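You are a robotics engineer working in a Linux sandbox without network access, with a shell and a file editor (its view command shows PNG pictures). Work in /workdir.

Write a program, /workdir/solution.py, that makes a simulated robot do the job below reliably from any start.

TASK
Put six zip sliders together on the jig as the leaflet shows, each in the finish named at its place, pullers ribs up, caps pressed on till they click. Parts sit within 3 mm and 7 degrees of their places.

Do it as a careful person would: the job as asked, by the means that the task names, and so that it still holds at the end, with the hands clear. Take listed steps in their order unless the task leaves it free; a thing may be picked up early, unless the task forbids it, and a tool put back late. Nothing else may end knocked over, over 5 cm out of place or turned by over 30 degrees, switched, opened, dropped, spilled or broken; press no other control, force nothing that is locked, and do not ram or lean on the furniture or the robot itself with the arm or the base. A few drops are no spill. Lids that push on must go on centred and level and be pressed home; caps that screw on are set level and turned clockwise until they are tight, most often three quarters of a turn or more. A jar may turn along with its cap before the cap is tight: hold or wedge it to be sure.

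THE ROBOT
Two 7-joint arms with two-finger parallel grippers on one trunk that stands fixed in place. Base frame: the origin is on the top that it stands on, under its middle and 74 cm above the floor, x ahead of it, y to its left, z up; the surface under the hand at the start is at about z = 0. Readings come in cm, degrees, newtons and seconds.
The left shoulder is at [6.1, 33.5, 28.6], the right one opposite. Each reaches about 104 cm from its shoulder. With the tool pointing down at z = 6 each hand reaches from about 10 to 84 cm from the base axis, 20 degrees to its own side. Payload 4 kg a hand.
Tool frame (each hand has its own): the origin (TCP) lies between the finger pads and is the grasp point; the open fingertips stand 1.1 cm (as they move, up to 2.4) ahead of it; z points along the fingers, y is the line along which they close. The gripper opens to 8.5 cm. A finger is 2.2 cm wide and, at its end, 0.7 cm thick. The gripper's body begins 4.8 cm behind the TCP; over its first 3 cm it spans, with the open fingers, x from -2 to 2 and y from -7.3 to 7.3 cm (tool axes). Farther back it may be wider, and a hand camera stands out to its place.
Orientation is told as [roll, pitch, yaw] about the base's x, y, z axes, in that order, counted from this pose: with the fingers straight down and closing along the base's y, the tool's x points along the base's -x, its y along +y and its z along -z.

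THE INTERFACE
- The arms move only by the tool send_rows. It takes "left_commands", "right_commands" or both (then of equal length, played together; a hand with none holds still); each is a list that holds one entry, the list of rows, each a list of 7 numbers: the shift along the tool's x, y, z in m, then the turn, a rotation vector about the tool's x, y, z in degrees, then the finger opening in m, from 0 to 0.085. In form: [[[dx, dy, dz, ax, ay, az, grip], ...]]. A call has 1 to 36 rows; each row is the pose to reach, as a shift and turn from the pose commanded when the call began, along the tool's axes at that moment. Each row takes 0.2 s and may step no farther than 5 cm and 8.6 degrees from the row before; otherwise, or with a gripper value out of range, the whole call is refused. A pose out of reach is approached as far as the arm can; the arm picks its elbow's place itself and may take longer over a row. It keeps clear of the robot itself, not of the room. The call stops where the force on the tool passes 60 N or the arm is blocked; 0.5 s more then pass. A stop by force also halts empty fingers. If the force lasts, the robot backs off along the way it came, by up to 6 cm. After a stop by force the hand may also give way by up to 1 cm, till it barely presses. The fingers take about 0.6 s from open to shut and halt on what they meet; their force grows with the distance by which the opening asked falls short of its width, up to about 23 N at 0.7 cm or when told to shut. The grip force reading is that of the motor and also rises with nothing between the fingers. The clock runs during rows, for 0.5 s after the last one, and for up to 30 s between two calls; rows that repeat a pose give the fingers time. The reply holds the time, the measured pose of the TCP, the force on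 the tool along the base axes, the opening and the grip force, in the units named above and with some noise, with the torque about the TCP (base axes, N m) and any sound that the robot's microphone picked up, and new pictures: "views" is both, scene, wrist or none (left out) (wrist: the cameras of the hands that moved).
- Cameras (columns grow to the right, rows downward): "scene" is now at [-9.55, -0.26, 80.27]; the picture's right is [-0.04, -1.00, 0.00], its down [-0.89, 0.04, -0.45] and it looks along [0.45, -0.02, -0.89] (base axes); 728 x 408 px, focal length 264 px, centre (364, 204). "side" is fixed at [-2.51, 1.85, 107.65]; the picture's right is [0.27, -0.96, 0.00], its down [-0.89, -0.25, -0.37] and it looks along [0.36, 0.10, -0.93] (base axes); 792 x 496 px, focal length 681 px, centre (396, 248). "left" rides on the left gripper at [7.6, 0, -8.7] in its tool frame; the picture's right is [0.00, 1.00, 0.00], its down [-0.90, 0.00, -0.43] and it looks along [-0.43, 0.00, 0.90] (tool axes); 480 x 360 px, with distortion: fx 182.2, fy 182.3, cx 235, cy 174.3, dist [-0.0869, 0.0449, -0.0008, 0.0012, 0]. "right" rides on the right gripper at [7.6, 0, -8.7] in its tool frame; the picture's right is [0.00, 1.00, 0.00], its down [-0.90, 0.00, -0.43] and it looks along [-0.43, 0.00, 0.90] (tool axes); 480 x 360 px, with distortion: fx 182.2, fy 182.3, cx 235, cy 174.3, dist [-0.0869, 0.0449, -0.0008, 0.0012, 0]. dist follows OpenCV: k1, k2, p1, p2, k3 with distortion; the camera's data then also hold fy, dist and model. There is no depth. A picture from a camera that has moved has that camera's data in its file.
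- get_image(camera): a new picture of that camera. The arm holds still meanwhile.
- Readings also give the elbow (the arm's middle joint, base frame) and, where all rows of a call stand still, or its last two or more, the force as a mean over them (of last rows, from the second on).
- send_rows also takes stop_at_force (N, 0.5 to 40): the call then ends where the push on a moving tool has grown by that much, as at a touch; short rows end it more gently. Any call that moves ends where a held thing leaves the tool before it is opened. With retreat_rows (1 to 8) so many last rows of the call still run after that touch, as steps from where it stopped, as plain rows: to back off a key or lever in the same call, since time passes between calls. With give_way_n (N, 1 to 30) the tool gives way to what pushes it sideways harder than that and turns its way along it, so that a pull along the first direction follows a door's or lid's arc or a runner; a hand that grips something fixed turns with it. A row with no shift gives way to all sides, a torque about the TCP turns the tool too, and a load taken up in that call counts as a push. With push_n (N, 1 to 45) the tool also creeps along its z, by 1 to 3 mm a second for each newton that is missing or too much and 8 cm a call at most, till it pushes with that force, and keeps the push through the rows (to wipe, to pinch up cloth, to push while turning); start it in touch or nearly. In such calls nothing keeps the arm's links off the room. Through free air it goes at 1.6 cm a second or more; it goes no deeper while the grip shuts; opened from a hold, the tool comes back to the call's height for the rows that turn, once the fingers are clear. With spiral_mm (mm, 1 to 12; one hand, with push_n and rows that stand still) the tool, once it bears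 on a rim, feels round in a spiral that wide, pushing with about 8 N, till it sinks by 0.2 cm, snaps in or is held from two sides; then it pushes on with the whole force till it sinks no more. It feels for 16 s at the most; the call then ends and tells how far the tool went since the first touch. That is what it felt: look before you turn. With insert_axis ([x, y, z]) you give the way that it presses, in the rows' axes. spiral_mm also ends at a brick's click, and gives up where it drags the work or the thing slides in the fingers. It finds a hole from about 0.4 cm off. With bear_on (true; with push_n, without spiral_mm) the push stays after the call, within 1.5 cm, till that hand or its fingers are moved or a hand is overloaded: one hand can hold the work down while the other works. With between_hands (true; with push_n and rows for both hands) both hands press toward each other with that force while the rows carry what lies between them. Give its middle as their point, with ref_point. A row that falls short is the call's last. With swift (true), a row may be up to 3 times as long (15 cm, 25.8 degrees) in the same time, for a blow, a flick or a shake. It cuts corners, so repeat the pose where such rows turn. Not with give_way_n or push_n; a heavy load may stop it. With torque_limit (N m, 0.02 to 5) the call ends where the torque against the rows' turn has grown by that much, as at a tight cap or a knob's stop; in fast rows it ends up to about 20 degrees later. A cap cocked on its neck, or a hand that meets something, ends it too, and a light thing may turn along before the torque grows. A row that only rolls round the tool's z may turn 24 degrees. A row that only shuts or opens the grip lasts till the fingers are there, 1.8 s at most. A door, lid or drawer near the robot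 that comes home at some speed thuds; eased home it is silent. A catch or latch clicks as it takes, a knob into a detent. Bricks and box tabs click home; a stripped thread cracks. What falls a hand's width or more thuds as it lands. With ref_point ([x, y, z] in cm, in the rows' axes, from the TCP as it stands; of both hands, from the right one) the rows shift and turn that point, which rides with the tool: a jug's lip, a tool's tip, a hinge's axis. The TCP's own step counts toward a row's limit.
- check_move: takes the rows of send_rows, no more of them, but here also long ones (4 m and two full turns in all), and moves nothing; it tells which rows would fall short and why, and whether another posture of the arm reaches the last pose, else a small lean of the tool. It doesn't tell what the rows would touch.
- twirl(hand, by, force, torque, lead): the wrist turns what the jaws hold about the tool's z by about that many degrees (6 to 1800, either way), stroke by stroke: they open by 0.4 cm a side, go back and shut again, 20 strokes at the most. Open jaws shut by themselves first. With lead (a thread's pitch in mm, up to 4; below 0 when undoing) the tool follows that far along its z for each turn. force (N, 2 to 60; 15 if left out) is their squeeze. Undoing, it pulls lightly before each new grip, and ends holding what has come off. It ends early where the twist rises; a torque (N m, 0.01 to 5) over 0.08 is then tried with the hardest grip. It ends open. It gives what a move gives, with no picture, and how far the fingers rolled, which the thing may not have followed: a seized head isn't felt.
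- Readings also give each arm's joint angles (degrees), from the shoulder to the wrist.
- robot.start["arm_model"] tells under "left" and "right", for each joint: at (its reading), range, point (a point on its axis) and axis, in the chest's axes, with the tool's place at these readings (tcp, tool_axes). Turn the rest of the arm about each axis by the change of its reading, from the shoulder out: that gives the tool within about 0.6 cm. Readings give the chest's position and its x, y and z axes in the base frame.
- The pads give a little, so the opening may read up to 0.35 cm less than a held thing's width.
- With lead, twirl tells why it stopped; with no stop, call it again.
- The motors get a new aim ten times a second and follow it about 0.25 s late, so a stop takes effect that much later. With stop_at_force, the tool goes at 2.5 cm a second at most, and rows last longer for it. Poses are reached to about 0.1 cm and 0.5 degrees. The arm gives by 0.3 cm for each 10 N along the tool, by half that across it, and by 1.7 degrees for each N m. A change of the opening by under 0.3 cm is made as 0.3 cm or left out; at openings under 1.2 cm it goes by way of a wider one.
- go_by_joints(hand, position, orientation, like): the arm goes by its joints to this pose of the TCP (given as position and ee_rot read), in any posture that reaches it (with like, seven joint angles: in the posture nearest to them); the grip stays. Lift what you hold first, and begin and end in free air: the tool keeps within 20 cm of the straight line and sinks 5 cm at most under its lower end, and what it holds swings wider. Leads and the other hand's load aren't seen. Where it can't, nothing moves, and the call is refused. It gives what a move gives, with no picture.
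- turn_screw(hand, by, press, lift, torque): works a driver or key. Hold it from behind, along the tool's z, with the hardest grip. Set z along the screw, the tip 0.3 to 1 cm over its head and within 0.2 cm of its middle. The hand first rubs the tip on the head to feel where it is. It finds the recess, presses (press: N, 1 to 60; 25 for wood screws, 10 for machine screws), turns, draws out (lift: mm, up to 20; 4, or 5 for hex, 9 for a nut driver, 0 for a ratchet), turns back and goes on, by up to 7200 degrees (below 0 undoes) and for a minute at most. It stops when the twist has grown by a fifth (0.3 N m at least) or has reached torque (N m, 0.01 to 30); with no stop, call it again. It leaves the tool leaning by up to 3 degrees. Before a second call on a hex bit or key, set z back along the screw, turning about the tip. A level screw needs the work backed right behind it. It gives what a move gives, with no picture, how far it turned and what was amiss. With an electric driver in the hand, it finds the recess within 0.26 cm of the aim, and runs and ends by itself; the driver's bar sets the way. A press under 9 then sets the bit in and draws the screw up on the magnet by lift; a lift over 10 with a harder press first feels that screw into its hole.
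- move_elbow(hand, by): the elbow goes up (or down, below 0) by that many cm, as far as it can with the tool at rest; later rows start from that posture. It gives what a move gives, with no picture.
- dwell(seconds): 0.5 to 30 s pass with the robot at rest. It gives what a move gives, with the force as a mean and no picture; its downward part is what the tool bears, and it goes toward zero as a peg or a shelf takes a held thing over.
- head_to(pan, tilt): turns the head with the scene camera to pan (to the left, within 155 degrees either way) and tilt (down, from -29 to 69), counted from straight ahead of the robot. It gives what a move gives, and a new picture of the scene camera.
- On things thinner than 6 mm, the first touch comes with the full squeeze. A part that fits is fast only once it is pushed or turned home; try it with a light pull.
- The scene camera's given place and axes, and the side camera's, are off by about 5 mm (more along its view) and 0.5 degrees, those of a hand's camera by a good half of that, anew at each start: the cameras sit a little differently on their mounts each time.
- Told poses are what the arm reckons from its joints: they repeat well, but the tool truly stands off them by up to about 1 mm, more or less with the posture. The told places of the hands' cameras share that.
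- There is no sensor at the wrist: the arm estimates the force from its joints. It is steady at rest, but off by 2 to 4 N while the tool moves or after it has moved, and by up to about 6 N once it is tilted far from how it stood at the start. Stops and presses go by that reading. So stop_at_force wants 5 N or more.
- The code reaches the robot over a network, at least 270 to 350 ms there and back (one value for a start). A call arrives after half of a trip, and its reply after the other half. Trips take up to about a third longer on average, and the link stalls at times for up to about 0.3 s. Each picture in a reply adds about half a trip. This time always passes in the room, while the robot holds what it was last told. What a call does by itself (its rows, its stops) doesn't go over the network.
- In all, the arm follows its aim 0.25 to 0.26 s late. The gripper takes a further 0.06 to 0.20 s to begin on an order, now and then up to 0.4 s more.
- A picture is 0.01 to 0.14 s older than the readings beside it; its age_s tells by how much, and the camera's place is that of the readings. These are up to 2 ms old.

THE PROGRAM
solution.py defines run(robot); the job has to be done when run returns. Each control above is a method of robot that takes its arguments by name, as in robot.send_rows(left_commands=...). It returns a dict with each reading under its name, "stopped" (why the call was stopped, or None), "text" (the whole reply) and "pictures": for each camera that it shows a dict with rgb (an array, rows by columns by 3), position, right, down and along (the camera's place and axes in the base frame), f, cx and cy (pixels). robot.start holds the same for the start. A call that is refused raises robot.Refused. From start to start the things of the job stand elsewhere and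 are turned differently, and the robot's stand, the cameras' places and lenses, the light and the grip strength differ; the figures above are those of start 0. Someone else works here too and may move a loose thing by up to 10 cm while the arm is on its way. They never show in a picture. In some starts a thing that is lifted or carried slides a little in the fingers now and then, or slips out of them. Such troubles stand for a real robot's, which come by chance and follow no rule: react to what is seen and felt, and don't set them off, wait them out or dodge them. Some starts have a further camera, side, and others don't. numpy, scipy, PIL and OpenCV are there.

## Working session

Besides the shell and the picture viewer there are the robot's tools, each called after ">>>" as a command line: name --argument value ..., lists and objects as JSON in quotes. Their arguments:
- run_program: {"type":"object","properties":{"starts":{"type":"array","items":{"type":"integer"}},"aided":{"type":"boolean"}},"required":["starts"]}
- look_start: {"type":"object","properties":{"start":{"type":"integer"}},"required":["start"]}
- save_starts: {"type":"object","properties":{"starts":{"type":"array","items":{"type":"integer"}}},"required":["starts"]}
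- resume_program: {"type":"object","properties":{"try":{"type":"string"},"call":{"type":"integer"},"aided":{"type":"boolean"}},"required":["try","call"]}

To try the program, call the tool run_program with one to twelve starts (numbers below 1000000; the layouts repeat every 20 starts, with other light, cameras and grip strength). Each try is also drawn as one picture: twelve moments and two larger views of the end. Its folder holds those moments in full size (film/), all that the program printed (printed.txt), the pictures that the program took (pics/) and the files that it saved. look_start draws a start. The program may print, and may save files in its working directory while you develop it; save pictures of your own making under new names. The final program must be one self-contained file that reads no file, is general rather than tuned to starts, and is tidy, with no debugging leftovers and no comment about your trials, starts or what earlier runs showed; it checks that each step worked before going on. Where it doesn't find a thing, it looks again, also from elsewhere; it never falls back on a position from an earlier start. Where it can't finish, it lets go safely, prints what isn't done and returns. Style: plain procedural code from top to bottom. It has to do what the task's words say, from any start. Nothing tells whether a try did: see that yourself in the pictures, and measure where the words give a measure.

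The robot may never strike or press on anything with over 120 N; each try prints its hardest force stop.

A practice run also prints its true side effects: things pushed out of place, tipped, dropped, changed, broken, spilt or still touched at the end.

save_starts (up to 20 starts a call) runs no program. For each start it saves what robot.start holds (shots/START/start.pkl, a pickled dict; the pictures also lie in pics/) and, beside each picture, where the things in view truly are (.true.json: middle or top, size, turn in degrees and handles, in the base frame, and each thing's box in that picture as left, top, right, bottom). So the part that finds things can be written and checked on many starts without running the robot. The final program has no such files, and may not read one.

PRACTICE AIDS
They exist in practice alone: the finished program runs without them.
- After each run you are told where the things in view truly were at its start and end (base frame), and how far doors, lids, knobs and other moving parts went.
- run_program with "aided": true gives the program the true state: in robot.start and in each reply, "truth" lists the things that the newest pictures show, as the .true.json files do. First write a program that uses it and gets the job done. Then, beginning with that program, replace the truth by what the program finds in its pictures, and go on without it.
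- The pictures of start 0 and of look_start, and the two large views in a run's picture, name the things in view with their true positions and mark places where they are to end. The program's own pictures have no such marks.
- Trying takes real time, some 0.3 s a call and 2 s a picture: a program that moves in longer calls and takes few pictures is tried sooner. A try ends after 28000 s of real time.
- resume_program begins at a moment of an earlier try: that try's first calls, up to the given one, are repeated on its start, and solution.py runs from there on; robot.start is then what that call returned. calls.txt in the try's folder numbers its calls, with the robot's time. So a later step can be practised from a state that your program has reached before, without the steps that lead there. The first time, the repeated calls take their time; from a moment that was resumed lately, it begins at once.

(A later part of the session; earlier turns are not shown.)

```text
  press 0.70: 0.12 c507 [30.87, -19.84, 6.3] F [0.7, 4.7, 11.2] w 0.0 
  press 0.95: 0.12 c508 [30.87, -19.87, 6.28] F [-0.1, 5.7, 14.1] w 0.0 
  !! call 509 ['heard: snap']
  press 1.20: 0.04 c509 [30.86, -19.81, 6.19] F [-2.0, 7.2, 18.5] w 0.0 SNAP
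PLAN t1340 c510 5 gold cap [42.05, -34.09, 1.31] y-172 t0 right w0.9 o2.5 cost 7.0 lean 0 stop [27.24, -17.08, 2.34] y-180 t0
  check 0.09 [0.71]
  shut c515 [42.08, -34.09, 3.56] F [0.6, 0.2, -0.6] w 0.92 
  put down c520 [27.23, -17.09, 4.54] F [1.3, 0.5, -0.3] w 0.92 
  again p202 [27.2, -17.1] gold cap [27.24, -17.07, 2.32] y0 t0 flat s2.9 tr1.6 [0.7, 0.75, 0.69] [1.4, -0.3] 
PLAN t1381 c525 5 gold cap [27.24, -17.07, 2.32] y0 t0 right w0.9 o2.5 cost 0.1 lean 0 FIT
  holder [ 0.01  0.04 -0.  ] [0.34 0.25 0.3 ]
  seat p205 body [-0.02, -0.08, 0.0] [-0.0, -0.0, -0.8] s6.5 [0.85, 0.82, 0.53] 
  seat p205 puller [0.05, -0.0, -0.0] [-1.2, 1.7, -0.6] s10.0 [0.75, 0.66, 0.6] 
  check 0.04 [0.71]
  shut c532 [27.18, -17.11, 4.52] F [1.0, 0.1, -3.2] w 0.92 
  set (0, 0) 0.11 c538 [30.76, -25.48, 5.71] F [1.4, -1.1, 5.7] w 0.92 
  press 0.10: 0.12 c543 [30.92, -25.5, 6.33] F [-0.7, 0.2, 4.5] w 0.0 
  !! call 544 ['heard: snap']
  press 0.45: 0.03 c544 [30.92, -25.48, 6.22] F [-2.4, 1.1, 16.2] w 0.0 SNAP
END t 1424.2 calls 545 pictures 207 cpu 137 MB 387

start 151: the program ran to its end; ended at 1377 s after 540 calls; force stops 0; side effects: none; picture: runs/032_start151/film.png
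truly, at the start (base frame, cm): gold slider body middle [21.4, 1.9, 1.7], turned -2.0 degrees; gold slider puller middle [44.5, 6.2, 1.9], turned -93.0 degrees; black slider body middle [33.6, 30.9, 1.7], turned 87.0 degrees; black slider puller middle [44.5, -14.6, 1.9], turned -92.0 degrees; silver slider body middle [23.0, 23.1, 1.7], turned -77.0 degrees; silver slider puller middle [44.5, 11.6, 1.9], turned -88.0 degrees; black slider body middle [49.5, 32.6, 1.3], turned -71.0 degrees; black slider puller middle [44.5, 1.1, 1.9], turned -89.0 degrees; silver slider body middle [22.9, 19.1, 1.7], turned 93.0 degrees; silver slider puller middle [44.5, -9.2, 1.9], turned -87.0 degrees; gold slider body middle [35.9, 37.9, 0.8], turned -41.0 degrees; gold slider puller middle [44.5, -4.1, 1.9], turned -91.0 degrees; gold slider cap middle [41.5, -25.2, 1.3], turned 34.0 degrees; black slider cap middle [24.3, -28.5, 1.3], turned 39.0 degrees; silver slider cap middle [34.9, -32.1, 1.3], turned 8.0 degrees; black slider cap middle [34.5, -24.1, 1.3], turned -79.0 degrees
truly, at the end (base frame, cm): gold slider body middle [31.1, -15.5, 2.7], turned -89.0 degrees; gold slider puller middle [33.8, 12.6, 3.2], turned -90.0 degrees; black slider body middle [31.0, 6.9, 2.7], turned -91.0 degrees; black slider puller middle [33.6, -4.2, 3.2], turned -91.0 degrees; silver slider body middle [31.1, 1.3, 2.7], turned -90.0 degrees; silver slider puller middle [33.8, 1.4, 3.2], turned -91.0 degrees; black slider body middle [31.0, -4.3, 2.7], turned -91.0 degrees; black slider puller middle [33.6, 7.0, 3.2], turned -90.0 degrees; silver slider body middle [31.0, -9.9, 2.7], turned -91.0 degrees; silver slider puller middle [33.7, -9.8, 3.2], turned -91.0 degrees;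 gold slider body middle [31.0, 12.5, 2.7], turned -90.0 degrees; gold slider puller middle [33.8, -15.5, 3.2], turned -89.0 degrees; gold slider cap middle [30.8, 12.5, 3.4], turned -90.0 degrees; black slider cap middle [30.8, -4.3, 3.4], turned -91.0 degrees; silver slider cap middle [30.7, -9.9, 3.4], turned 90.0 degrees; black slider cap middle [30.8, 6.9, 3.4], turned -91.0 degrees
.2, 32.8] w 0.0 
  press 1.50: 0.16 c465 [30.75, -9.78, 6.3] F [-6.4, -4.3, 40.2] w 0.0 
  seat p176 cap [-0.01, 0.01, 0.17] [-0.5, -0.5, -0.1] s0.8 [0.39, 0.23, 0.35] 
  unpressed p176 [30.7, -9.9] None
  seat p176 cap [-0.01, 0.01, 0.17] [-0.5, -0.5, -0.1] s0.8 [0.39, 0.23, 0.35] 
PLAN t1213 c469 4 silver cap [30.69, -9.82, 3.57] y-0 t1 right w0.9 o2.5 cost 13.0 lean 0 stop [27.1, -9.83, 2.34] y0 t0
  check 0.13 [0.43]
  shut c473 [30.71, -9.81, 5.88] F [1.3, -0.4, 1.5] w 0.93 
  put down c476 [27.11, -9.87, 4.71] F [0.3, 0.0, 0.2] w 0.93 
  again p180 [27.1, -9.9] silver cap [27.06, -9.84, 2.29] y179 t0 flat s3.1 tr1.7 [0.54, 0.77, 0.53] [0.1, 0.5] 
PLAN t1240 c481 4 silver cap [27.06, -9.84, 2.29] y179 t0 right w0.9 o2.5 cost 2.3 lean 0 FIT
  holder [ 0.02 -0.06  0.  ] [0.43 0.47 0.39]
  seat p183 body [-0.02, 0.06, -0.0] [-0.0, -0.0, -1.2] s4.5 [0.72, 0.45, 0.84] 
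  seat p183 puller [-0.02, 0.08, -0.0] [-1.6, 1.6, -0.7] s9.2 [0.71, 0.6, 0.61] 
  check 0.02 [0.63]
  shut c489 [27.03, -9.82, 4.48] F [1.0, 0.1, 1.3] w 0.93 
  set (0, 0) 0.10 c496 [30.74, -9.8, 5.69] F [-0.7, -2.1, 2.1] w 0.93 
  press 0.10: 0.09 c501 [30.76, -9.84, 6.3] F [-0.8, -1.3, 7.1] w 0.0 
  press 0.45: 0.07 c502 [30.76, -9.8, 6.26] F [-0.5, -3.0, 14.0] w 0.0 
  !! call 503 ['heard: snap']
  press 0.70: -0.01 c503 [30.76, -9.83, 6.17] F [-1.1, -4.0, 19.5] w 0.0 SNAP
PLAN t1293 c504 5 gold cap [39.08, -35.67, 0.41] y13 t0 right w2.1 o3.7 cost 14.9 lean 0 stop [27.1, -12.63, 2.34] y150 t0
  check 0.07 [0.64]
  shut c508 [39.28, -36.55, 2.58] F [-0.8, 0.1, -0.4] w 2.11 
  put down c512 [27.56, -11.9, 4.56] F [0.0, -1.2, 0.3] w 2.11 
  again p188 [27.1, -12.7] gold cap [27.09, -12.64, 2.3] y149 t0 flat s3.3 tr1.8 [0.71, 0.77, 0.78] [1.4, -0.4] 
PLAN t1326 c517 5 gold cap [27.09, -12.64, 2.3] y149 t0 right w0.9 o2.5 cost 1.2 lean 0 FIT
  holder [ 0.08 -0.03  0.  ] [0.41 0.48 0.29]
  seat p191 body [-0.03, 0.04, -0.0] [0.0, 0.0, 1.5] s5.2 [0.88, 0.86, 0.53] 
  seat p191 puller [0.07, 0.05, -0.0] [-0.1, 0.8, 1.4] s8.9 [0.64, 0.61, 0.68] 
  check 0.04 [0.79]
  shut c524 [27.15, -12.63, 4.47] F [1.0, -1.0, 0.5] w 0.93 
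  set (0, 0) 0.12 c531 [30.7, -15.47, 5.69] F [0.1, -2.5, 2.7] w 0.93 
  press 0.10: 0.10 c536 [30.78, -15.33, 6.31] F [-0.1, -0.7, 6.4] w 0.0 
  press 0.45: 0.07 c537 [30.82, -15.31, 6.26] F [-0.9, -0.2, 13.8] w 0.0 
  !! call 538 ['heard: snap']
  press 0.70: -0.02 c538 [30.83, -15.36, 6.16] F [-1.9, -0.6, 19.4] w 0.0 SNAP
END t 1373.7 calls 539 pictures 193 cpu 82 MB 411

start 153: the program ran to its end; ended at 1498 s after 557 calls; force stops 0; side effects: none; picture: runs/032_start153/film.png
truly, at the start (base frame, cm): gold slider body middle [34.5, 11.1, 1.7], turned -78.0 degrees; gold slider puller middle [44.5, -3.8, 1.9], turned -93.0 degrees; black slider body middle [32.3, 27.8, 0.8], turned 103.0 degrees; black slider puller middle [44.5, -24.6, 1.9], turned -92.0 degrees; silver slider body middle [47.1, 17.9, 1.7], turned -103.0 degrees; silver slider puller middle [44.5, 1.6, 1.9], turned -88.0 degrees; black slider body middle [42.0, 11.1, 1.7], turned -92.0 degrees; black slider puller middle [44.5, -8.8, 1.9], turned -89.0 degrees; silver slider body middle [23.9, 11.5, 1.7], turned -154.0 degrees; silver slider puller middle [44.5, -19.1, 1.9], turned -87.0 degrees; gold slider body middle [32.6, 16.2, 1.7], turned -166.0 degrees; gold slider puller middle [44.5, -14.1, 1.9], turned -91.0 degrees; gold slider cap middle [42.0, -34.1, 1.3], turned -83.0 degrees; black slider cap middle [28.4, -43.6, 1.3], turned -142.0 degrees; silver slider cap middle [35.6, -45.8, 0.4], turned 23.0 degrees; black slider cap middle [39.5, -37.2, 1.3], turned 19.0 degrees
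truly, at the end (base frame, cm): gold slider body middle [31.0, 2.5, 2.7], turned -90.0 degrees; gold slider puller middle [33.7, -25.5, 3.2], turned -89.0 degrees; black slider body middle [31.1, -14.3, 2.7], turned -90.0 degrees; black slider puller middle [33.8, -14.2, 3.2], turned -90.0 degrees; silver slider body middle [31.0, -19.9, 2.7], turned -90.0 degrees; silver slider puller middle [33.7, -8.6, 3.2], turned -91.0 degrees; black slider body middle [31.0, -3.1, 2.7], turned -90.0 degrees; black slider puller middle [33.7, -3.0, 3.2], turned -90.0 degrees; silver slider body middle [31.1, -8.7, 2.7], turned -90.0 degrees; silver slider puller middle [33.7, -19.9, 3.2], turned -91.0 degrees; gold slider body middle [31.0, -25.5, 2.7], turned -90.0 degrees; gold slider puller middle [33.7, 2.5, 3.2], turned -90.0 degrees; gold slider cap middle [30.8, 2.5, 3.4], turned -91.0 degrees; black slider cap middle [30.8, -14.3, 3.4], turned 90.0 degrees; silver slider cap middle [30.7, -19.9, 3.4], turned 89.0 degrees; black slider cap middle [30.8, -3.1, 3.4], turned -90.0 degrees
IT
  check 0.08 [0.8]
  shut c478 [27.2, -14.35, 4.5] F [-1.7, 0.6, 1.2] w 0.93 
  set (0, 0) 0.45 c485 [30.83, -14.32, 6.05] F [-1.2, -1.0, 14.6] w 0.93 
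  press 0.10: 0.11 c490 [30.85, -14.24, 6.31] F [-1.3, -0.1, 7.9] w 0.0 
  !! call 491 ['heard: snap']
  press 0.45: 0.00 c491 [30.86, -14.23, 6.19] F [-3.4, -2.0, 15.9] w 0.0 SNAP
PLAN t1343 c492 4 silver cap [35.61, -45.78, 0.38] y112 t0 right w0.9 o2.5 cost 13.3 lean 0 stop [27.2, -17.1, 2.34] y-180 t0
  check 0.09 [0.64]
  shut c496 [35.85, -46.34, 2.59] F [-1.7, -0.5, 0.0] w 0.93 
  put down c499 [27.72, -17.15, 4.56] F [-0.7, -1.0, 1.6] w 0.93 
  elbow right [91.0, 34.3, 56.7, 126.7, -44.4, 42.3, -63.6] [6.42, -8.78, 63.01]
  !! call 503 right [26.98, -7.19, 8.48] aim [27.0, -7.2, 8.5] None ['right hand out of reach, approached as far as the arm can: row 1']
  elbow now [62.2, 25.2, 15.2, 125.7, -12.8, 30.7, -97.4] [14.91, -17.3, 66.58]
  again p208 [27.1, -17.2] silver cap [27.16, -17.1, 2.29] y0 t0 flat s3.5 tr1.9 [0.63, 0.53, 0.49] [0.0, 0.4] 
PLAN t1375 c505 4 silver cap [27.16, -17.1, 2.29] y0 t0 right w0.9 o2.5 cost 0.1 lean 0 FIT
  check 0.05 [0.66]
  shut c509 [27.17, -17.07, 4.58] F [-1.2, 1.1, 2.2] w 0.93 
  set (0, 0) 0.45 c515 [30.89, -19.91, 6.13] F [-3.2, -2.0, 13.5] w 0.93 
  press 0.10: 0.13 c520 [30.91, -19.87, 6.33] F [-1.6, 0.7, 9.2] w 0.0 
  !! call 521 ['heard: snap']
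  press 0.45: 0.01 c521 [30.93, -19.85, 6.2] F [-1.0, -0.2, 14.9] w 0.0 SNAP
PLAN t1410 c522 5 gold cap [45.81, -44.12, 1.3] y133 t0 right w0.9 o2.5 cost 7.1 lean 0 stop [27.2, -17.1, 2.34] y-180 t0
  check 0.13 [0.56]
  shut c526 [45.76, -44.1, 3.52] F [-1.4, -0.2, 1.3] w 0.93 
  put down c531 [27.22, -17.11, 4.56] F [-0.9, 1.5, 1.1] w 0.93 
  again p213 [27.3, -17.1] gold cap [27.24, -17.1, 2.31] y0 t0 flat s2.9 tr1.6 [0.81, 0.76, 0.7] [1.3, -0.2] 
PLAN t1450 c536 5 gold cap [27.24, -17.1, 2.31] y0 t0 right w0.9 o2.5 cost 0.1 lean 0 FIT
  holder [ 0.06  0.   -0.  ] [0.36 0.21 0.3 ]
  seat p216 body [-0.07, -0.07, -0.0] [0.0, 0.0, -0.6] s5.3 [0.7, 0.84, 0.54] 
  seat p216 puller [0.06, 0.02, 0.0] [0.2, 2.2, -0.9] s8.9 [0.66, 0.59, 0.63] 
  check 0.03 [0.72]
  shut c543 [27.27, -17.07, 4.56] F [-1.4, 1.1, 1.3] w 0.93 
  set (0, 0) 0.08 c549 [30.84, -25.52, 5.73] F [-1.9, 1.3, 1.1] w 0.93 
  press 0.10: 0.12 c554 [30.82, -25.52, 6.32] F [-1.6, 0.4, 9.1] w 0.0 
  !! call 555 ['heard: snap']
  press 0.45: 0.01 c555 [30.84, -25.51, 6.2] F [-1.8, -0.2, 15.3] w 0.0 SNAP
END t 1495.5 calls 556 pictures 218 cpu 96 MB 396

start 154: the program ran to its end; ended at 1555 s after 581 calls; force stops 0; side effects: none; picture: runs/032_start154/film.png
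truly, at the start (base frame, cm): gold slider body middle [23.0, 29.2, 1.7], turned -20.0 degrees; gold slider puller middle [44.5, 11.2, 1.9], turned -93.0 degrees; black slider body middle [40.3, 41.7, 0.8], turned -91.0 degrees; black slider puller middle [44.5, -9.6, 1.9], turned -92.0 degrees; silver slider body middle [33.5, 26.9, 1.7], turned 9.0 degrees; silver slider puller middle [44.5, 16.6, 1.9], turned -88.0 degrees; black slider body middle [40.8, 30.4, 1.7], turned 133.0 degrees; black slider puller middle [44.5, 6.1, 1.9], turned -89.0 degrees; silver slider body middle [48.2, 33.5, 1.7], turned 50.0 degrees; silver slider puller middle [44.5, -4.2, 1.9], turned -87.0 degrees; gold slider body middle [28.1, 39.2, 0.8], turned -46.0 degrees; gold slider puller middle [44.5, 0.9, 1.9], turned -91.0 degrees; gold slider cap middle [43.8, -20.4, 1.3], turned 95.0 degrees; black slider cap middle [21.6, -22.8, 1.3], turned 91.0 degrees; silver slider cap middle [32.5, -26.1, 1.3], turned 82.0 degrees; black slider cap middle [29.6, -17.1, 1.3], turned 132.0 degrees
truly, at the end (base frame, cm): gold slider body middle [31.0, -10.5, 2.7], turned -90.0 degrees; gold slider puller middle [33.8, -10.5, 3.2], turned -91.0 degrees; black slider body middle [31.1, 11.9, 2.7], turned -91.0 degrees; black slider puller middle [33.7, 0.6, 3.2], turned -89.0 degrees; silver slider body middle [30.8, 6.4, 2.7], turned -90.0 degrees; silver slider puller middle [33.5, 6.3, 3.2], turned -91.0 degrees; black slider body middle [31.1, 0.7, 2.7], turned -89.0 degrees; black slider puller middle [33.7, 11.9, 3.2], turned -90.0 degrees; silver slider body middle [31.0, -4.9, 2.7], turned -90.0 degrees; silver slider puller middle [33.7, -4.9, 3.2], turned -90.0 degrees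; gold slider body middle [31.1, 17.6, 2.7], turned -90.0 degrees; gold slider puller middle [33.7, 17.5, 3.2], turned -90.0 degrees; gold slider cap middle [30.8, 17.6, 3.4], turned 90.0 degrees; black slider cap middle [30.8, 0.7, 3.4], turned -89.0 degrees; silver slider cap middle [30.6, 6.4, 3.4], turned -90.0 degrees; black slider cap middle [30.8, 12.0, 3.4], turned 89.0 degrees
10: 0.12 c500 [30.78, 6.35, 6.33] F [-0.9, -0.4, 4.3] w 0.0 
  press 0.45: 0.10 c501 [30.79, 6.39, 6.29] F [-3.0, -1.8, 12.3] w 0.0 
  !! call 502 ['heard: snap']
  press 0.70: 0.02 c502 [30.78, 6.38, 6.2] F [-1.8, -3.3, 15.2] w 0.0 SNAP
PLAN t1364 c503 3 black cap [21.64, -22.84, 1.31] y-180 t0 left w0.9 o2.5 cost 1.3 lean 0 FIT
  check 0.04 [0.77]
  shut c510 [21.71, -22.86, 3.59] F [0.2, 0.0, -0.3] w 0.94 
  set (0, 0) 0.42 c517 [30.81, 0.58, 6.1] F [-0.7, 2.3, 9.0] w 0.94 
  press 0.10: 0.17 c522 [30.84, 0.58, 6.38] F [0.6, 2.4, 6.2] w 0.0 
  press 0.45: 0.15 c523 [30.86, 0.55, 6.34] F [-0.6, 3.9, 13.0] w 0.0 
  !! call 524 ['heard: snap']
  press 0.70: 0.06 c524 [30.87, 0.58, 6.24] F [-1.9, 5.2, 16.0] w 0.0 SNAP
PLAN t1416 c525 4 silver cap [19.63, -11.97, 0.38] y72 t0 left w2.1 o3.2 cost 17.8 lean 0 stop [27.15, -7.78, 2.34] y-30 t0
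  check 0.06 [0.07]
  again p218 [19.6, -12.0] None
lost silver cap [19.6, -12.0, 0.4]
  examine p224 [18.0, -7.0] silver cap [18.18, -6.08, 0.39] y73 t0 flat s2.7 tr1.5 [0.48, 0.52, 0.47] [0.0, 0.3] 
PLAN t1459 c538 4 silver cap [18.18, -6.08, 0.39] y73 t0 right w0.9 o2.0 cost 0.8 lean 0 FIT
  holder [0.   0.05 0.  ] [0.26 0.5  0.33]
  seat p227 body [0.01, -0.08, -0.0] [0.0, 0.0, -0.6] s4.5 [0.85, 0.74, 0.54] 
  seat p227 puller [0.09, -0.06, -0.0] [-0.7, 1.5, -0.3] s9.5 [0.67, 0.71, 0.64] 
  check 0.05 [0.56]
  shut c545 [18.18, -6.09, 2.55] F [-1.4, 1.8, -1.6] w 0.94 
  set (0, 0) 0.19 c551 [30.82, -4.97, 5.76] F [-1.1, 0.1, 3.8] w 0.94 
  press 0.10: 0.12 c556 [30.78, -4.98, 6.33] F [-0.9, 0.0, 8.2] w 0.0 
  press 0.45: 0.11 c557 [30.8, -4.95, 6.3] F [-2.1, -1.5, 15.7] w 0.0 
  !! call 558 ['heard: snap']
  press 0.70: 0.03 c558 [30.8, -4.95, 6.21] F [-2.8, -1.0, 18.2] w 0.0 SNAP
PLAN t1506 c559 5 gold cap [37.9, -22.78, 1.29] y10 t0 right w0.9 o2.5 cost 0.1 lean 0 FIT
  holder [-0.    0.01  0.  ] [0.37 0.27 0.38]
  seat p231 body [0.01, 0.03, 0.0] [-0.0, 0.0, -1.7] s6.2 [0.88, 0.57, 0.8] 
  seat p231 puller [0.09, 0.06, 0.0] [-1.9, 3.1, -0.1] s10.1 [0.72, 0.67, 0.73] 
  check 0.08 [0.77]
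  shut c566 [37.95, -22.75, 3.52] F [-0.8, 1.7, -0.7] w 0.94 
  set (0, 0) 0.43 c572 [30.84, -10.58, 6.06] F [-3.3, 2.2, 9.5] w 0.94 
  press 0.10: 0.12 c577 [30.82, -10.53, 6.33] F [-1.1, 0.9, 5.3] w 0.0 
  press 0.45: 0.11 c578 [30.84, -10.5, 6.3] F [-2.1, -0.1, 12.6] w 0.0 
  !! call 579 ['heard: snap']
  press 0.70: 0.00 c579 [30.83, -10.52, 6.18] F [-2.8, -1.5, 18.1] w 0.0 SNAP
END t 1551.8 calls 580 pictures 233 cpu 69 MB 411

start 157: the program ran to its end; ended at 1323 s after 503 calls; force stops 0; side effects: none; picture: runs/032_start157/film.png
truly, at the start (base frame, cm): gold slider body middle [47.9, 27.6, 1.4], turned 43.0 degrees; gold slider puller middle [44.5, 1.2, 1.9], turned -93.0 degrees; black slider body middle [27.5, 31.9, 0.8], turned 132.0 degrees; black slider puller middle [44.5, -19.6, 1.9], turned -92.0 degrees; silver slider body middle [19.5, 4.1, 1.3], turned -154.0 degrees; silver slider puller middle [44.5, 6.6, 1.9], turned -88.0 degrees; black slider body middle [44.6, 17.8, 1.7], turned -134.0 degrees; black slider puller middle [44.5, -3.8, 1.9], turned -89.0 degrees; silver slider body middle [21.5, 15.1, 1.7], turned -34.0 degrees; silver slider puller middle [44.5, -14.1, 1.9], turned -87.0 degrees; gold slider body middle [40.2, 32.2, 0.8], turned -68.0 degrees; gold slider puller middle [44.5, -9.1, 1.9], turned -91.0 degrees; gold slider cap middle [38.3, -29.3, 1.3], turned -173.0 degrees; black slider cap middle [23.5, -36.5, 1.3], turned 68.0 degrees; silver slider cap middle [34.5, -35.3, 1.3], turned -93.0 degrees; black slider cap middle [29.9, -26.0, 1.3], turned 102.0 degrees
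truly, at the end (base frame, cm): gold slider body middle [31.0, -20.4, 2.7], turned -90.0 degrees; gold slider puller middle [33.6, -20.4, 3.2], turned -90.0 degrees; black slider body middle [31.1, -9.3, 2.7], turned -90.0 degrees; black slider puller middle [33.8, -9.3, 3.2], turned -90.0 degrees; silver slider body middle [31.1, -14.9, 2.7], turned -89.0 degrees; silver slider puller middle [33.8, -3.6, 3.2], turned -90.0 degrees; black slider body middle [31.0, 1.9, 2.7], turned -90.0 degrees; black slider puller middle [33.6, 2.0, 3.2], turned -90.0 degrees; silver slider body middle [31.1, -3.7, 2.7], turned -90.0 degrees; silver slider puller middle [33.6, -14.8, 3.2], turned -90.0 degrees; gold slider body middle [31.1, 7.5, 2.7], turned -90.0 degrees; gold slider puller middle [33.7, 7.5, 3.2], turned -90.0 degrees; gold slider cap middle [30.8, 7.5, 3.4], turned 89.0 degrees; black slider cap middle [30.8, -9.3, 3.4], turned 89.0 degrees; silver slider cap middle [30.8, -3.7, 3.4], turned -90.0 degrees; black slider cap middle [30.8, 1.9, 3.4], turned -90.0 degrees
0.62]
  shut c412 [34.56, -35.29, 3.5] F [1.1, 0.6, 1.5] w 0.93 
  set (0, 0) 0.09 c420 [30.74, -3.7, 5.69] F [0.0, -0.5, 2.2] w 0.93 
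  press 0.10: 0.14 c425 [30.69, -3.62, 6.35] F [-0.5, -0.1, 6.2] w 0.0 
  press 0.45: 0.12 c426 [30.72, -3.58, 6.31] F [-1.6, -0.5, 13.3] w 0.0 
  !! call 427 ['heard: snap']
  press 0.70: 0.00 c427 [30.71, -3.6, 6.18] F [-2.5, -2.5, 18.7] w 0.0 SNAP
PLAN t1156 c428 3 black cap [23.53, -36.49, 1.31] y157 t0 right w0.9 o2.5 cost 16.4 lean 20 stop [27.07, -9.35, 2.34] y180 t0
  check 0.14 [0.79]
  shut c432 [24.07, -36.68, 3.62] F [1.3, -1.7, 2.4] w 0.93 
  put down c435 [27.57, -9.38, 4.63] F [-0.1, 0.4, 3.2] w 0.93 
  again p175 [27.0, -9.4] black cap [26.99, -9.4, 2.3] y0 t0 flat s3.3 tr2.2 [0.68, 0.59, 0.59] [0.0, -0.8] 
PLAN t1186 c440 3 black cap [26.99, -9.4, 2.3] y0 t0 right w0.9 o2.5 cost 0.2 lean 0 FIT
  check 0.05 [0.68]
  shut c444 [27.02, -9.33, 4.52] F [1.7, -0.2, 1.2] w 0.93 
  set (0, 0) 0.41 c450 [30.74, -9.18, 6.03] F [1.5, 1.6, 9.0] w 0.93 
  press 0.10: 0.13 c455 [30.73, -9.22, 6.34] F [1.8, 0.0, 7.9] w 0.0 
  press 0.45: 0.11 c456 [30.76, -9.21, 6.3] F [-0.1, 0.1, 15.8] w 0.0 
  !! call 457 ['heard: snap']
  press 0.70: -0.01 c457 [30.76, -9.19, 6.17] F [-0.6, -2.3, 21.9] w 0.0 SNAP
PLAN t1220 c458 4 silver cap [22.92, -26.61, 1.29] y132 t0 left w0.9 o2.5 cost 1.6 lean 0 FIT
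  check 0.06 [0.58]
  shut c463 [22.89, -26.56, 3.57] F [-0.1, 1.1, -0.4] w 0.93 
  set (0, 0) 0.11 c470 [30.85, -14.83, 5.8] F [-0.2, 1.3, 2.0] w 0.93 
  press 0.10: 0.14 c475 [30.8, -14.87, 6.35] F [0.0, 1.2, 3.6] w 0.0 
  press 0.45: 0.13 c476 [30.82, -14.92, 6.32] F [-1.3, 3.0, 10.2] w 0.0 
  press 0.70: 0.13 c477 [30.85, -14.96, 6.31] F [-1.6, 3.7, 13.3] w 0.0 
  !! call 478 ['heard: snap']
  press 0.95: 0.06 c478 [30.83, -14.92, 6.22] F [-2.2, 5.3, 15.8] w 0.0 SNAP
PLAN t1264 c479 5 gold cap [45.33, -37.91, 1.3] y68 t0 right w0.9 o2.5 cost 0.4 lean 0 FIT
  holder [ 0.02  0.08 -0.  ] [0.33 0.32 0.29]
  seat p180 body [0.02, 0.08, 0.0] [-0.0, 0.0, -1.4] s5.4 [0.71, 0.79, 0.54] 
  seat p180 puller [-0.07, 0.09, 0.0] [0.3, 2.8, 0.2] s10.3 [0.76, 0.68, 0.6] 
  check 0.05 [0.83]
  shut c489 [45.33, -37.85, 3.47] F [1.8, 1.3, 0.8] w 0.93 
  set (0, 0) 0.44 c495 [30.76, -20.41, 6.01] F [-0.3, -0.9, 17.9] w 0.93 
  press 0.10: 0.13 c500 [30.75, -20.37, 6.34] F [0.7, 0.6, 8.8] w 0.0 
  !! call 501 ['heard: snap']
  press 0.45: 0.04 c501 [30.75, -20.37, 6.23] F [0.5, -0.4, 15.4] w 0.0 SNAP
END t 1320.5 calls 502 pictures 182 cpu 91 MB 396

start 158: the program ran to its end; ended at 1531 s after 583 calls; force stops 0; side effects: none; picture: runs/032_start158/film.png
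truly, at the start (base frame, cm): gold slider body middle [43.2, 27.2, 1.7], turned 49.0 degrees; gold slider puller middle [39.5, 11.2, 1.9], turned -93.0 degrees; black slider body middle [23.2, 34.9, 1.7], turned 99.0 degrees; black slider puller middle [39.5, -9.6, 1.9], turned -92.0 degrees; silver slider body middle [41.2, 34.0, 1.7], turned -37.0 degrees; silver slider puller middle [39.5, 16.6, 1.9], turned -88.0 degrees; black slider body middle [30.9, 27.4, 1.7], turned 118.0 degrees; black slider puller middle [39.5, 6.1, 1.9], turned -89.0 degrees; silver slider body middle [17.7, 26.7, 1.7], turned -71.0 degrees; silver slider puller middle [39.5, -4.2, 1.9], turned -87.0 degrees; gold slider body middle [30.2, 37.3, 1.4], turned 109.0 degrees; gold slider puller middle [39.5, 0.9, 1.9], turned -91.0 degrees; gold slider cap middle [34.6, -21.2, 1.3], turned 65.0 degrees; black slider cap middle [17.4, -26.0, 1.3], turned 14.0 degrees; silver slider cap middle [26.7, -25.4, 1.3], turned 86.0 degrees; black slider cap middle [25.8, -16.9, 1.3], turned 112.0 degrees
truly, at the end (base frame, cm): gold slider body middle [26.0, 17.5, 2.7], turned -91.0 degrees; gold slider puller middle [28.6, 17.5, 3.2], turned -90.0 degrees; black slider body middle [26.0, 0.7, 2.7], turned -90.0 degrees; black slider puller middle [28.7, 0.7, 3.2], turned -90.0 degrees; silver slider body middle [26.1, -4.9, 2.7], turned -90.0 degrees; silver slider puller middle [28.7, 6.3, 3.2], turned -90.0 degrees; black slider body middle [26.1, 11.9, 2.7], turned -90.0 degrees; black slider puller middle [28.8, 11.9, 3.2], turned -90.0 degrees; silver slider body middle [26.1, 6.3, 2.7], turned -90.0 degrees; silver slider puller middle [28.7, -4.9, 3.2], turned -89.0 degrees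; gold slider body middle [26.0, -10.5, 2.7], turned -90.0 degrees; gold slider puller middle [28.7, -10.5, 3.2], turned -90.0 degrees; gold slider cap middle [25.8, 17.5, 3.4], turned -91.0 degrees; black slider cap middle [25.8, 0.7, 3.4], turned -89.0 degrees; silver slider cap middle [25.8, 6.3, 3.4], turned -90.0 degrees; black slider cap middle [25.8, 11.9, 3.4], turned 90.0 degrees
.7, 13.9] w 0.0 SNAP
PLAN t1321 c492 3 black cap [17.4, -25.98, 1.31] y104 t0 left w0.9 o2.5 cost 3.2 lean 0 FIT
  check 0.05 [0.73]
  shut c496 [17.43, -26.01, 3.6] F [2.0, 2.1, 0.2] w 0.92 
  !! call 498 left [18.81, -18.06, 5.88] aim [22.2, 0.7, 6.0] stopped in row 7 (left hand): the held thing left the tool; the comman []
lost black cap [18.3, -21.0, 3.6]
  examine p203 [18.1, -22.5] black cap [18.25, -21.63, 1.3] y85 t0 flat s2.8 tr1.8 [0.75, 0.64, 0.67] [0.0, -1.0] 
PLAN t1355 c506 3 black cap [18.25, -21.63, 1.3] y85 t0 left w0.9 o2.5 cost 1.7 lean 0 FIT
  check 0.06 [0.8]
  shut c510 [18.21, -21.67, 3.56] F [2.0, -0.2, -1.7] w 0.92 
  set (0, 0) 0.20 c516 [25.82, 0.65, 5.86] F [1.8, 2.3, 4.8] w 0.92 
  press 0.10: 0.13 c521 [25.85, 0.67, 6.33] F [2.3, 1.1, 8.3] w 0.0 
  press 0.45: 0.10 c522 [25.86, 0.64, 6.29] F [1.4, 2.2, 15.1] w 0.0 
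  !! call 523 ['heard: snap']
  press 0.70: 0.04 c523 [25.88, 0.65, 6.21] F [1.0, 4.2, 18.5] w 0.0 SNAP
PLAN t1390 c524 4 silver cap [14.81, -13.88, 0.39] y75 t0 left w2.1 o3.2 cost 18.1 lean 0 stop [22.15, -7.66, 2.34] y-30 t0
  check 0.07 [0.78]
  shut c529 [14.25, -13.7, 2.57] F [2.7, 0.7, 0.5] w 2.08 
  put down c532 [22.46, -7.2, 4.61] F [3.1, 2.4, 0.3] w 2.08 
  again p208 [22.2, -7.7] silver cap [22.19, -7.66, 2.28] y150 t0 flat s3.6 tr1.9 [0.4, 0.68, 0.55] [0.0, 0.4] 
PLAN t1422 c537 4 silver cap [22.19, -7.66, 2.28] y150 t0 left w0.9 o2.5 cost 1.6 lean 0 FIT
  check 0.02 [0.73]
  shut c541 [22.22, -7.74, 4.48] F [3.5, 1.9, -0.2] w 0.92 
  set (0, 0) 0.09 c548 [25.76, -4.9, 5.69] F [1.5, 2.1, 0.5] w 0.92 
  press 0.10: 0.13 c553 [25.86, -4.91, 6.33] F [2.7, 3.1, 8.2] w 0.0 
  press 0.45: 0.11 c554 [25.86, -4.93, 6.3] F [1.8, 3.8, 15.3] w 0.0 
  !! call 555 ['heard: snap']
  press 0.70: 0.04 c555 [25.83, -4.91, 6.21] F [0.8, 5.1, 18.7] w 0.0 SNAP
PLAN t1461 c556 5 gold cap [36.06, -29.4, 1.3] y161 t0 right w0.9 o2.5 cost 2.3 lean 0 FIT
  holder [0.21 0.03 0.  ] [0.36 0.48 0.25]
  seat p212 body [-0.02, -0.03, 0.0] [-0.0, 0.0, 1.6] s5.1 [0.7, 0.84, 0.54] 
  seat p212 puller [0.0, -0.05, 0.0] [0.3, 2.2, -0.2] s9.1 [0.75, 0.68, 0.66] 
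  check 0.13 [0.63]
  shut c567 [36.05, -29.37, 3.52] F [1.9, -1.7, -0.4] w 0.92 
  set (0, 0) 0.44 c574 [25.95, -10.42, 6.06] F [-0.3, -1.6, 10.4] w 0.92 
  press 0.10: 0.14 c579 [26.0, -10.43, 6.34] F [0.8, -2.4, 7.5] w 0.0 
  !! call 580 ['heard: snap']
  press 0.45: 0.01 c580 [26.02, -10.43, 6.2] F [-1.0, -3.0, 13.3] w 0.0 SNAP
END t 1522.2 calls 581 pictures 214 cpu 79 MB 377
```

```bash
cd /workdir; for r in runs/032*; do echo == $r; grep -E "lost|!! call [0-9]+ [lr]|END|Not done|^jig|pull 0|unpressed|JIG|Stopped" $r/printed.txt | cut -c1-200; echo snaps $(grep -c "heard: snap" $r/printed.txt); done
```

```text
== runs/032_start142
  !! call 38 left [31.82, 32.74, 8.09] aim [31.8, 32.7, 8.1] None ['left hand out of reach, approached as far as the arm can: row 1']
  !! call 89 right [18.82, -47.59, 8.1] aim [18.8, -47.6, 8.1] None ['right hand out of reach, approached as far as the arm can: row 1']
jig [32.74, -6.47, 1.9] leaflet [0.0, 2.2, -0.0] ['g', 'b', 's', 'b', 's', 'g'] t 283.1 missing set() 18
  !! call 344 left [34.8, -14.97, 7.89] aim [34.8, -14.9, 7.9] None ['left hand out of reach, approached as far as the arm can: row 1']
  !! call 473 right [22.72, -15.41, 9.97] aim [22.8, -15.4, 10.0] None ['right hand out of reach, approached as far as the arm can: row 1']
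END t 1259.2 calls 491 pictures 172 cpu 64 MB 343
snaps 6
== runs/032_start143
  !! call 54 left [28.61, 16.37, 8.1] aim [28.7, 16.4, 8.0] None ['left hand out of reach, approached as far as the arm can: row 1']
  !! call 94 left [18.36, 24.12, 8.37] aim [18.3, 24.1, 8.4] None ['left hand out of reach, approached as far as the arm can: row 1']
jig [32.8, 3.53, 1.9] leaflet [0.2, 2.1, -0.0] ['g', 'b', 's', 'b', 's', 'g'] t 377.9 missing {('cap', 'silver')} 17
END t 1510.1 calls 611 pictures 214 cpu 117 MB 388
snaps 6
== runs/032_start147
jig [32.82, -6.49, 1.9] leaflet [0.4, -0.2, -0.0] ['g', 'b', 's', 'b', 's', 'g'] t 260.6 missing set() 18
END t 1229.1 calls 470 pictures 165 cpu 58 MB 346
snaps 6
== runs/032_start148
  !! call 89 right [14.82, -46.23, 8.58] aim [14.8, -46.2, 8.6] None ['right hand out of reach, approached as far as the arm can: row 1']
jig [27.83, -1.42, 1.9] leaflet [0.3, -0.4, -0.0] ['g', 'b', 's', 'b', 's', 'g'] t 280.2 missing set() 18
END t 1216.9 calls 489 pictures 175 cpu 59 MB 348
snaps 6
== runs/032_start150
jig [32.82, -11.46, 1.9] leaflet [0.3, -8.1, -0.0] ['g', 'b', 's', 'b', 's', 'g'] t 378.2 missing {('body', 'black')} 17
END t 1424.2 calls 545 pictures 207 cpu 137 MB 387
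snaps 6
== runs/032_start151
  !! call 52 left [24.75, 12.41, 7.64] aim [24.8, 12.4, 7.6] None ['left hand out of reach, approached as far as the arm can: row 1']
jig [32.7, -1.43, 1.9] leaflet [0.4, 0.0, -0.0] ['g', 'b', 's', 'b', 's', 'g'] t 271.0 missing set() 18
lost gold cap [41.4, -25.1, 1.3]
  !! call 192 right [24.96, 20.47, 6.24] aim [28.6, 1.4, 5.4] stopped in row 4 (right hand): the held thing left the tool; the comma []
lost silver body [22.9, 23.1, 4.4]
  unpressed p176 [30.7, -9.9] None
END t 1373.7 calls 539 pictures 193 cpu 82 MB 411
snaps 6
== runs/032_start153
jig [32.78, -11.49, 1.9] leaflet [0.3, -2.7, -0.0] ['g', 'b', 's', 'b', 's', 'g'] t 342.0 missing {('body', 'silver')} 17
  !! call 157 right [41.94, -26.29, 5.71] aim [41.7, 1.0, 5.8] stopped in row 7 (right hand): the held thing left the tool; the comma []
lost gold cap [42.0, -30.6, 3.6]
  !! call 503 right [26.98, -7.19, 8.48] aim [27.0, -7.2, 8.5] None ['right hand out of reach, approached as far as the arm can: row 1']
END t 1495.5 calls 556 pictures 218 cpu 96 MB 396
snaps 6
== runs/032_start154
  !! call 22 right [31.09, -39.02, 11.04] aim [31.1, -39.0, 11.0] None ['right hand out of reach, approached as far as the arm can: row 1']
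jig [32.77, 3.41, 1.9] leaflet [-0.1, 0.7, -0.0] ['g', 'b', 's', 'b', 's', 'g'] t 348.6 missing {('cap', 'silver')} 17
  !! call 233 left [39.9, 29.3, 4.51] aim [39.8, 29.3, 4.3] stopped in row 2 (left hand): the force on the tool changed by as much []
lost black body [41.0, 30.4, 2.7]
  !! call 237 left [32.38, 22.68, 15.07] aim [32.4, 22.7, 15.1] None ['left hand out of reach, approached as far as the arm can: row 1']
  !! call 297 left [43.5, 32.16, 5.82] aim [28.7, 21.2, 7.3] stopped in row 6 (left hand): the held thing left the tool; the comman []
lost silver body [46.1, 32.1, 4.0]
  !! call 419 left [36.98, -12.8, 7.3] aim [36.3, -12.4, 7.2] stopped in row 22 (left hand): the held thing left the tool; the comma []
lost gold puller [39.1, -14.2, 4.7]
lost silver cap [19.6, -12.0, 0.4]
END t 1551.8 calls 580 pictures 233 cpu 69 MB 411
snaps 6
== runs/032_start157
jig [32.67, -6.55, 1.9] leaflet [0.1, -3.0, 0.0] ['g', 'b', 's', 'b', 's', 'g'] t 309.4 missing set() 18
lost black cap [29.9, -26.0, 1.3]
END t 1320.5 calls 502 pictures 182 cpu 91 MB 396
snaps 6
== runs/032_start158
jig [27.75, 3.53, 1.9] leaflet [0.0, 3.4, -0.0] ['g', 'b', 's', 'b', 's', 'g'] t 371.2 missing {('cap', 'black')} 17
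  pull 0.30: 0.02 c208 [25.83, 17.46, 5.85] F [3.2, 3.2, -7.8] w 0.92 
  pull 0.45: 0.03 c209 [25.83, 17.47, 5.86] F [2.9, 1.7, -8.5] w 0.92 
  pull 0.60: 0.54 c210 [25.83, 17.37, 6.37] F [-0.4, 0.1, -0.9] w 0.92 
  !! call 251 right [21.01, 18.9, 5.76] aim [23.7, 6.3, 5.4] stopped in row 7 (right hand): the held thing left the tool; the comma []
lost silver body [18.8, 21.7, 4.0]
  !! call 385 left [16.49, 9.97, 9.5] aim [16.5, 10.0, 9.5] None ['left hand out of reach, approached as far as the arm can: row 1']
  !! call 498 left [18.81, -18.06, 5.88] aim [22.2, 0.7, 6.0] stopped in row 7 (left hand): the held thing left the tool; the comman []
lost black cap [18.3, -21.0, 3.6]
END t 1522.2 calls 581 pictures 214 cpu 79 MB 377
snaps 7
```

```bash
cd /workdir; grep -n -A14 "^PLAN.* 2 silver.*FIT" runs/032_start154/printed.txt | cut -c1-170 | grep -v "check\|shut c"; echo; grep -n -B10 -A10 "pull 0.30" runs/032_start158/printed.txt | cut -c1-150
```

```text
85:PLAN t612 c216 2 silver body [27.21, 6.22, 2.65] y-0 t0 left w1.7 o3.3 cost 0.2 lean 0 FIT
86-  holder [ 0.06  0.07 -0.  ] [0.45 0.66 0.71]
89-  lined up c221 [28.82, 6.2, 4.52] F [2.8, 1.3, 3.0] w 1.73 
90-  slid short 0.01 c222 [32.67, 6.29, 4.5] F [-1.5, 1.3, 2.4] w 1.73 
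91-  seat p114 body [-0.03, 0.03, 0.0] [-0.0, -0.0, -0.6] s7.3 [0.74, 0.42, 0.62] 
92-  holder [ 0.05  0.05 -0.  ] [0.67 0.65 0.52]
93-PLAN t640 c228 3 black body [40.84, 30.39, 1.68] y-137 t0 left w1.7 o3.3 cost 8.3 lean 0 stop [27.17, 0.62, 2.74] y-0 t0
96-  !! call 233 left [39.9, 29.3, 4.51] aim [39.8, 29.3, 4.3] stopped in row 2 (left hand): the force on the tool changed by as much []
97-lost black body [41.0, 30.4, 2.7]
98-  elbow left [77.4, 20.5, 72.3, 130.2, -27.8, 47.0, -66.3] [10.3, 18.31, 67.78]
99-  !! call 237 left [32.38, 22.68, 15.07] aim [32.4, 22.7, 15.1] None ['left hand out of reach, approached as far as the arm can: row 1']
--
165:PLAN t1032 c371 2 silver puller [44.57, 16.57, 1.89] y2 t0 left w1.7 o3.3 cost 7.0 lean 15 FIT
168-  laid c379 [33.49, 6.27, 5.49] F [0.7, 1.0, 2.0] w 1.69 
169-  seat p179 puller [-0.03, -0.03, -0.0] [-0.3, 0.2, -0.4] s9.6 [0.68, 0.68, 0.58] 
170-  holder [ 0.05  0.04 -0.  ] [0.55 0.56 0.57]
171-  seat p179 body [0.02, 0.07, 0.0] [-0.0, -0.0, 0.3] s4.6 [0.68, 0.46, 0.67] 
172-PLAN t1064 c384 3 black puller [44.56, -9.62, 1.91] y-2 t0 left w1.7 o3.3 cost 7.1 lean 15 FIT
175-  laid c392 [33.56, 0.6, 5.41] F [1.3, 0.6, -2.5] w 1.69 
176-  seat p183 puller [0.05, -0.05, 0.01] [-0.1, 0.1, 0.6] s8.3 [0.65, 0.57, 0.55] 
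177-  holder [ 0.06  0.03 -0.  ] [0.49 0.55 0.5 ]
178-  seat p183 body [0.01, -0.03, -0.0] [-0.0, -0.0, 0.4] s4.5 [0.72, 0.49, 0.61] 
179-PLAN t1096 c397 4 silver puller [44.55, -4.16, 1.89] y3 t0 left w1.7 o3.3 cost 9.0 lean 15 FIT
--
218:PLAN t1313 c481 2 silver cap [32.52, -26.08, 1.3] y171 t0 right w0.9 o2.5 cost 1.8 lean 0 FIT
219-  holder [ 0.  0. -0.] [0.29 0.47 0.41]
220-  seat p212 body [-0.05, 0.09, 0.0] [-0.0, -0.0, 0.1] s4.7 [0.62, 0.52, 0.77] 
221-  seat p212 puller [-0.04, -0.0, 0.0] [-0.9, 0.7, 0.5] s9.2 [0.75, 0.68, 0.67] 
224-  set (0, 0) 0.10 c495 [30.68, 6.34, 5.73] F [-0.9, 1.1, 1.2] w 0.94 
225-  press 0.10: 0.12 c500 [30.78, 6.35, 6.33] F [-0.9, -0.4, 4.3] w 0.0 
226-  press 0.45: 0.10 c501 [30.79, 6.39, 6.29] F [-3.0, -1.8, 12.3] w 0.0 
227-  !! call 502 ['heard: snap']
228-  press 0.70: 0.02 c502 [30.78, 6.38, 6.2] F [-1.8, -3.3, 15.2] w 0.0 SNAP
229-PLAN t1364 c503 3 black cap [21.64, -22.84, 1.31] y-180 t0 left w0.9 o2.5 cost 1.3 lean 0 FIT
232-  set (0, 0) 0.42 c517 [30.81, 0.58, 6.1] F [-0.7, 2.3, 9.0] w 0.94 

62-  check 0.11 [0.64]
63-  shut c185 [34.6, -21.19, 3.47] F [1.1, 0.0, -0.8] w 0.92 
64-  set (0, 0) 0.26 c193 [25.8, 17.46, 5.82] F [-0.4, -0.3, 2.8] w 0.92 
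65-  !! call 195 ['heard: snap']
66-  press 0.10: 0.14 c198 [25.86, 17.43, 6.34] F [0.4, -2.1, 3.9] w 0.0 
67-  press 0.45: 0.13 c199 [25.87, 17.47, 6.32] F [-0.3, -4.5, 11.1] w 0.0 
68-  press 0.70: 0.15 c200 [25.87, 17.47, 6.32] F [-0.5, -4.4, 14.3] w 0.0 
69-  press 0.95: 0.15 c201 [25.87, 17.48, 6.31] F [-0.8, -5.5, 17.9] w 0.0 
70-  press 1.20: 0.14 c202 [25.88, 17.5, 6.29] F [-1.4, -7.5, 23.4] w 0.0 
71-  press 1.50: 0.15 c203 [25.88, 17.51, 6.28] F [-1.9, -9.4, 28.7] w 0.0 
72:  pull 0.30: 0.02 c208 [25.83, 17.46, 5.85] F [3.2, 3.2, -7.8] w 0.92 
73-  pull 0.45: 0.03 c209 [25.83, 17.47, 5.86] F [2.9, 1.7, -8.5] w 0.92 
74-  !! call 210 ['heard: pop']
75-  pull 0.60: 0.54 c210 [25.83, 17.37, 6.37] F [-0.4, 0.1, -0.9] w 0.92 
76-  press 0.10: 0.13 c215 [25.88, 17.45, 6.33] F [1.4, -2.0, 2.8] w 0.0 
77-  press 0.45: 0.11 c216 [25.89, 17.48, 6.3] F [0.7, -3.2, 8.9] w 0.0 
78-  press 0.70: 0.12 c217 [25.9, 17.5, 6.29] F [0.4, -4.3, 12.4] w 0.0 
79-  !! call 218 ['heard: snap']
80-  press 0.95: 0.01 c218 [25.88, 17.47, 6.17] F [-0.8, -5.8, 16.4] w 0.0 SNAP
81-PLAN t623 c219 1 black body [30.88, 27.38, 1.68] y-152 t0 right w1.7 o3.3 cost 8.7 lean 0 stop [22.16, 11.94, 2.74] y-0 t0
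82-  check 0.1 [0.76]
```

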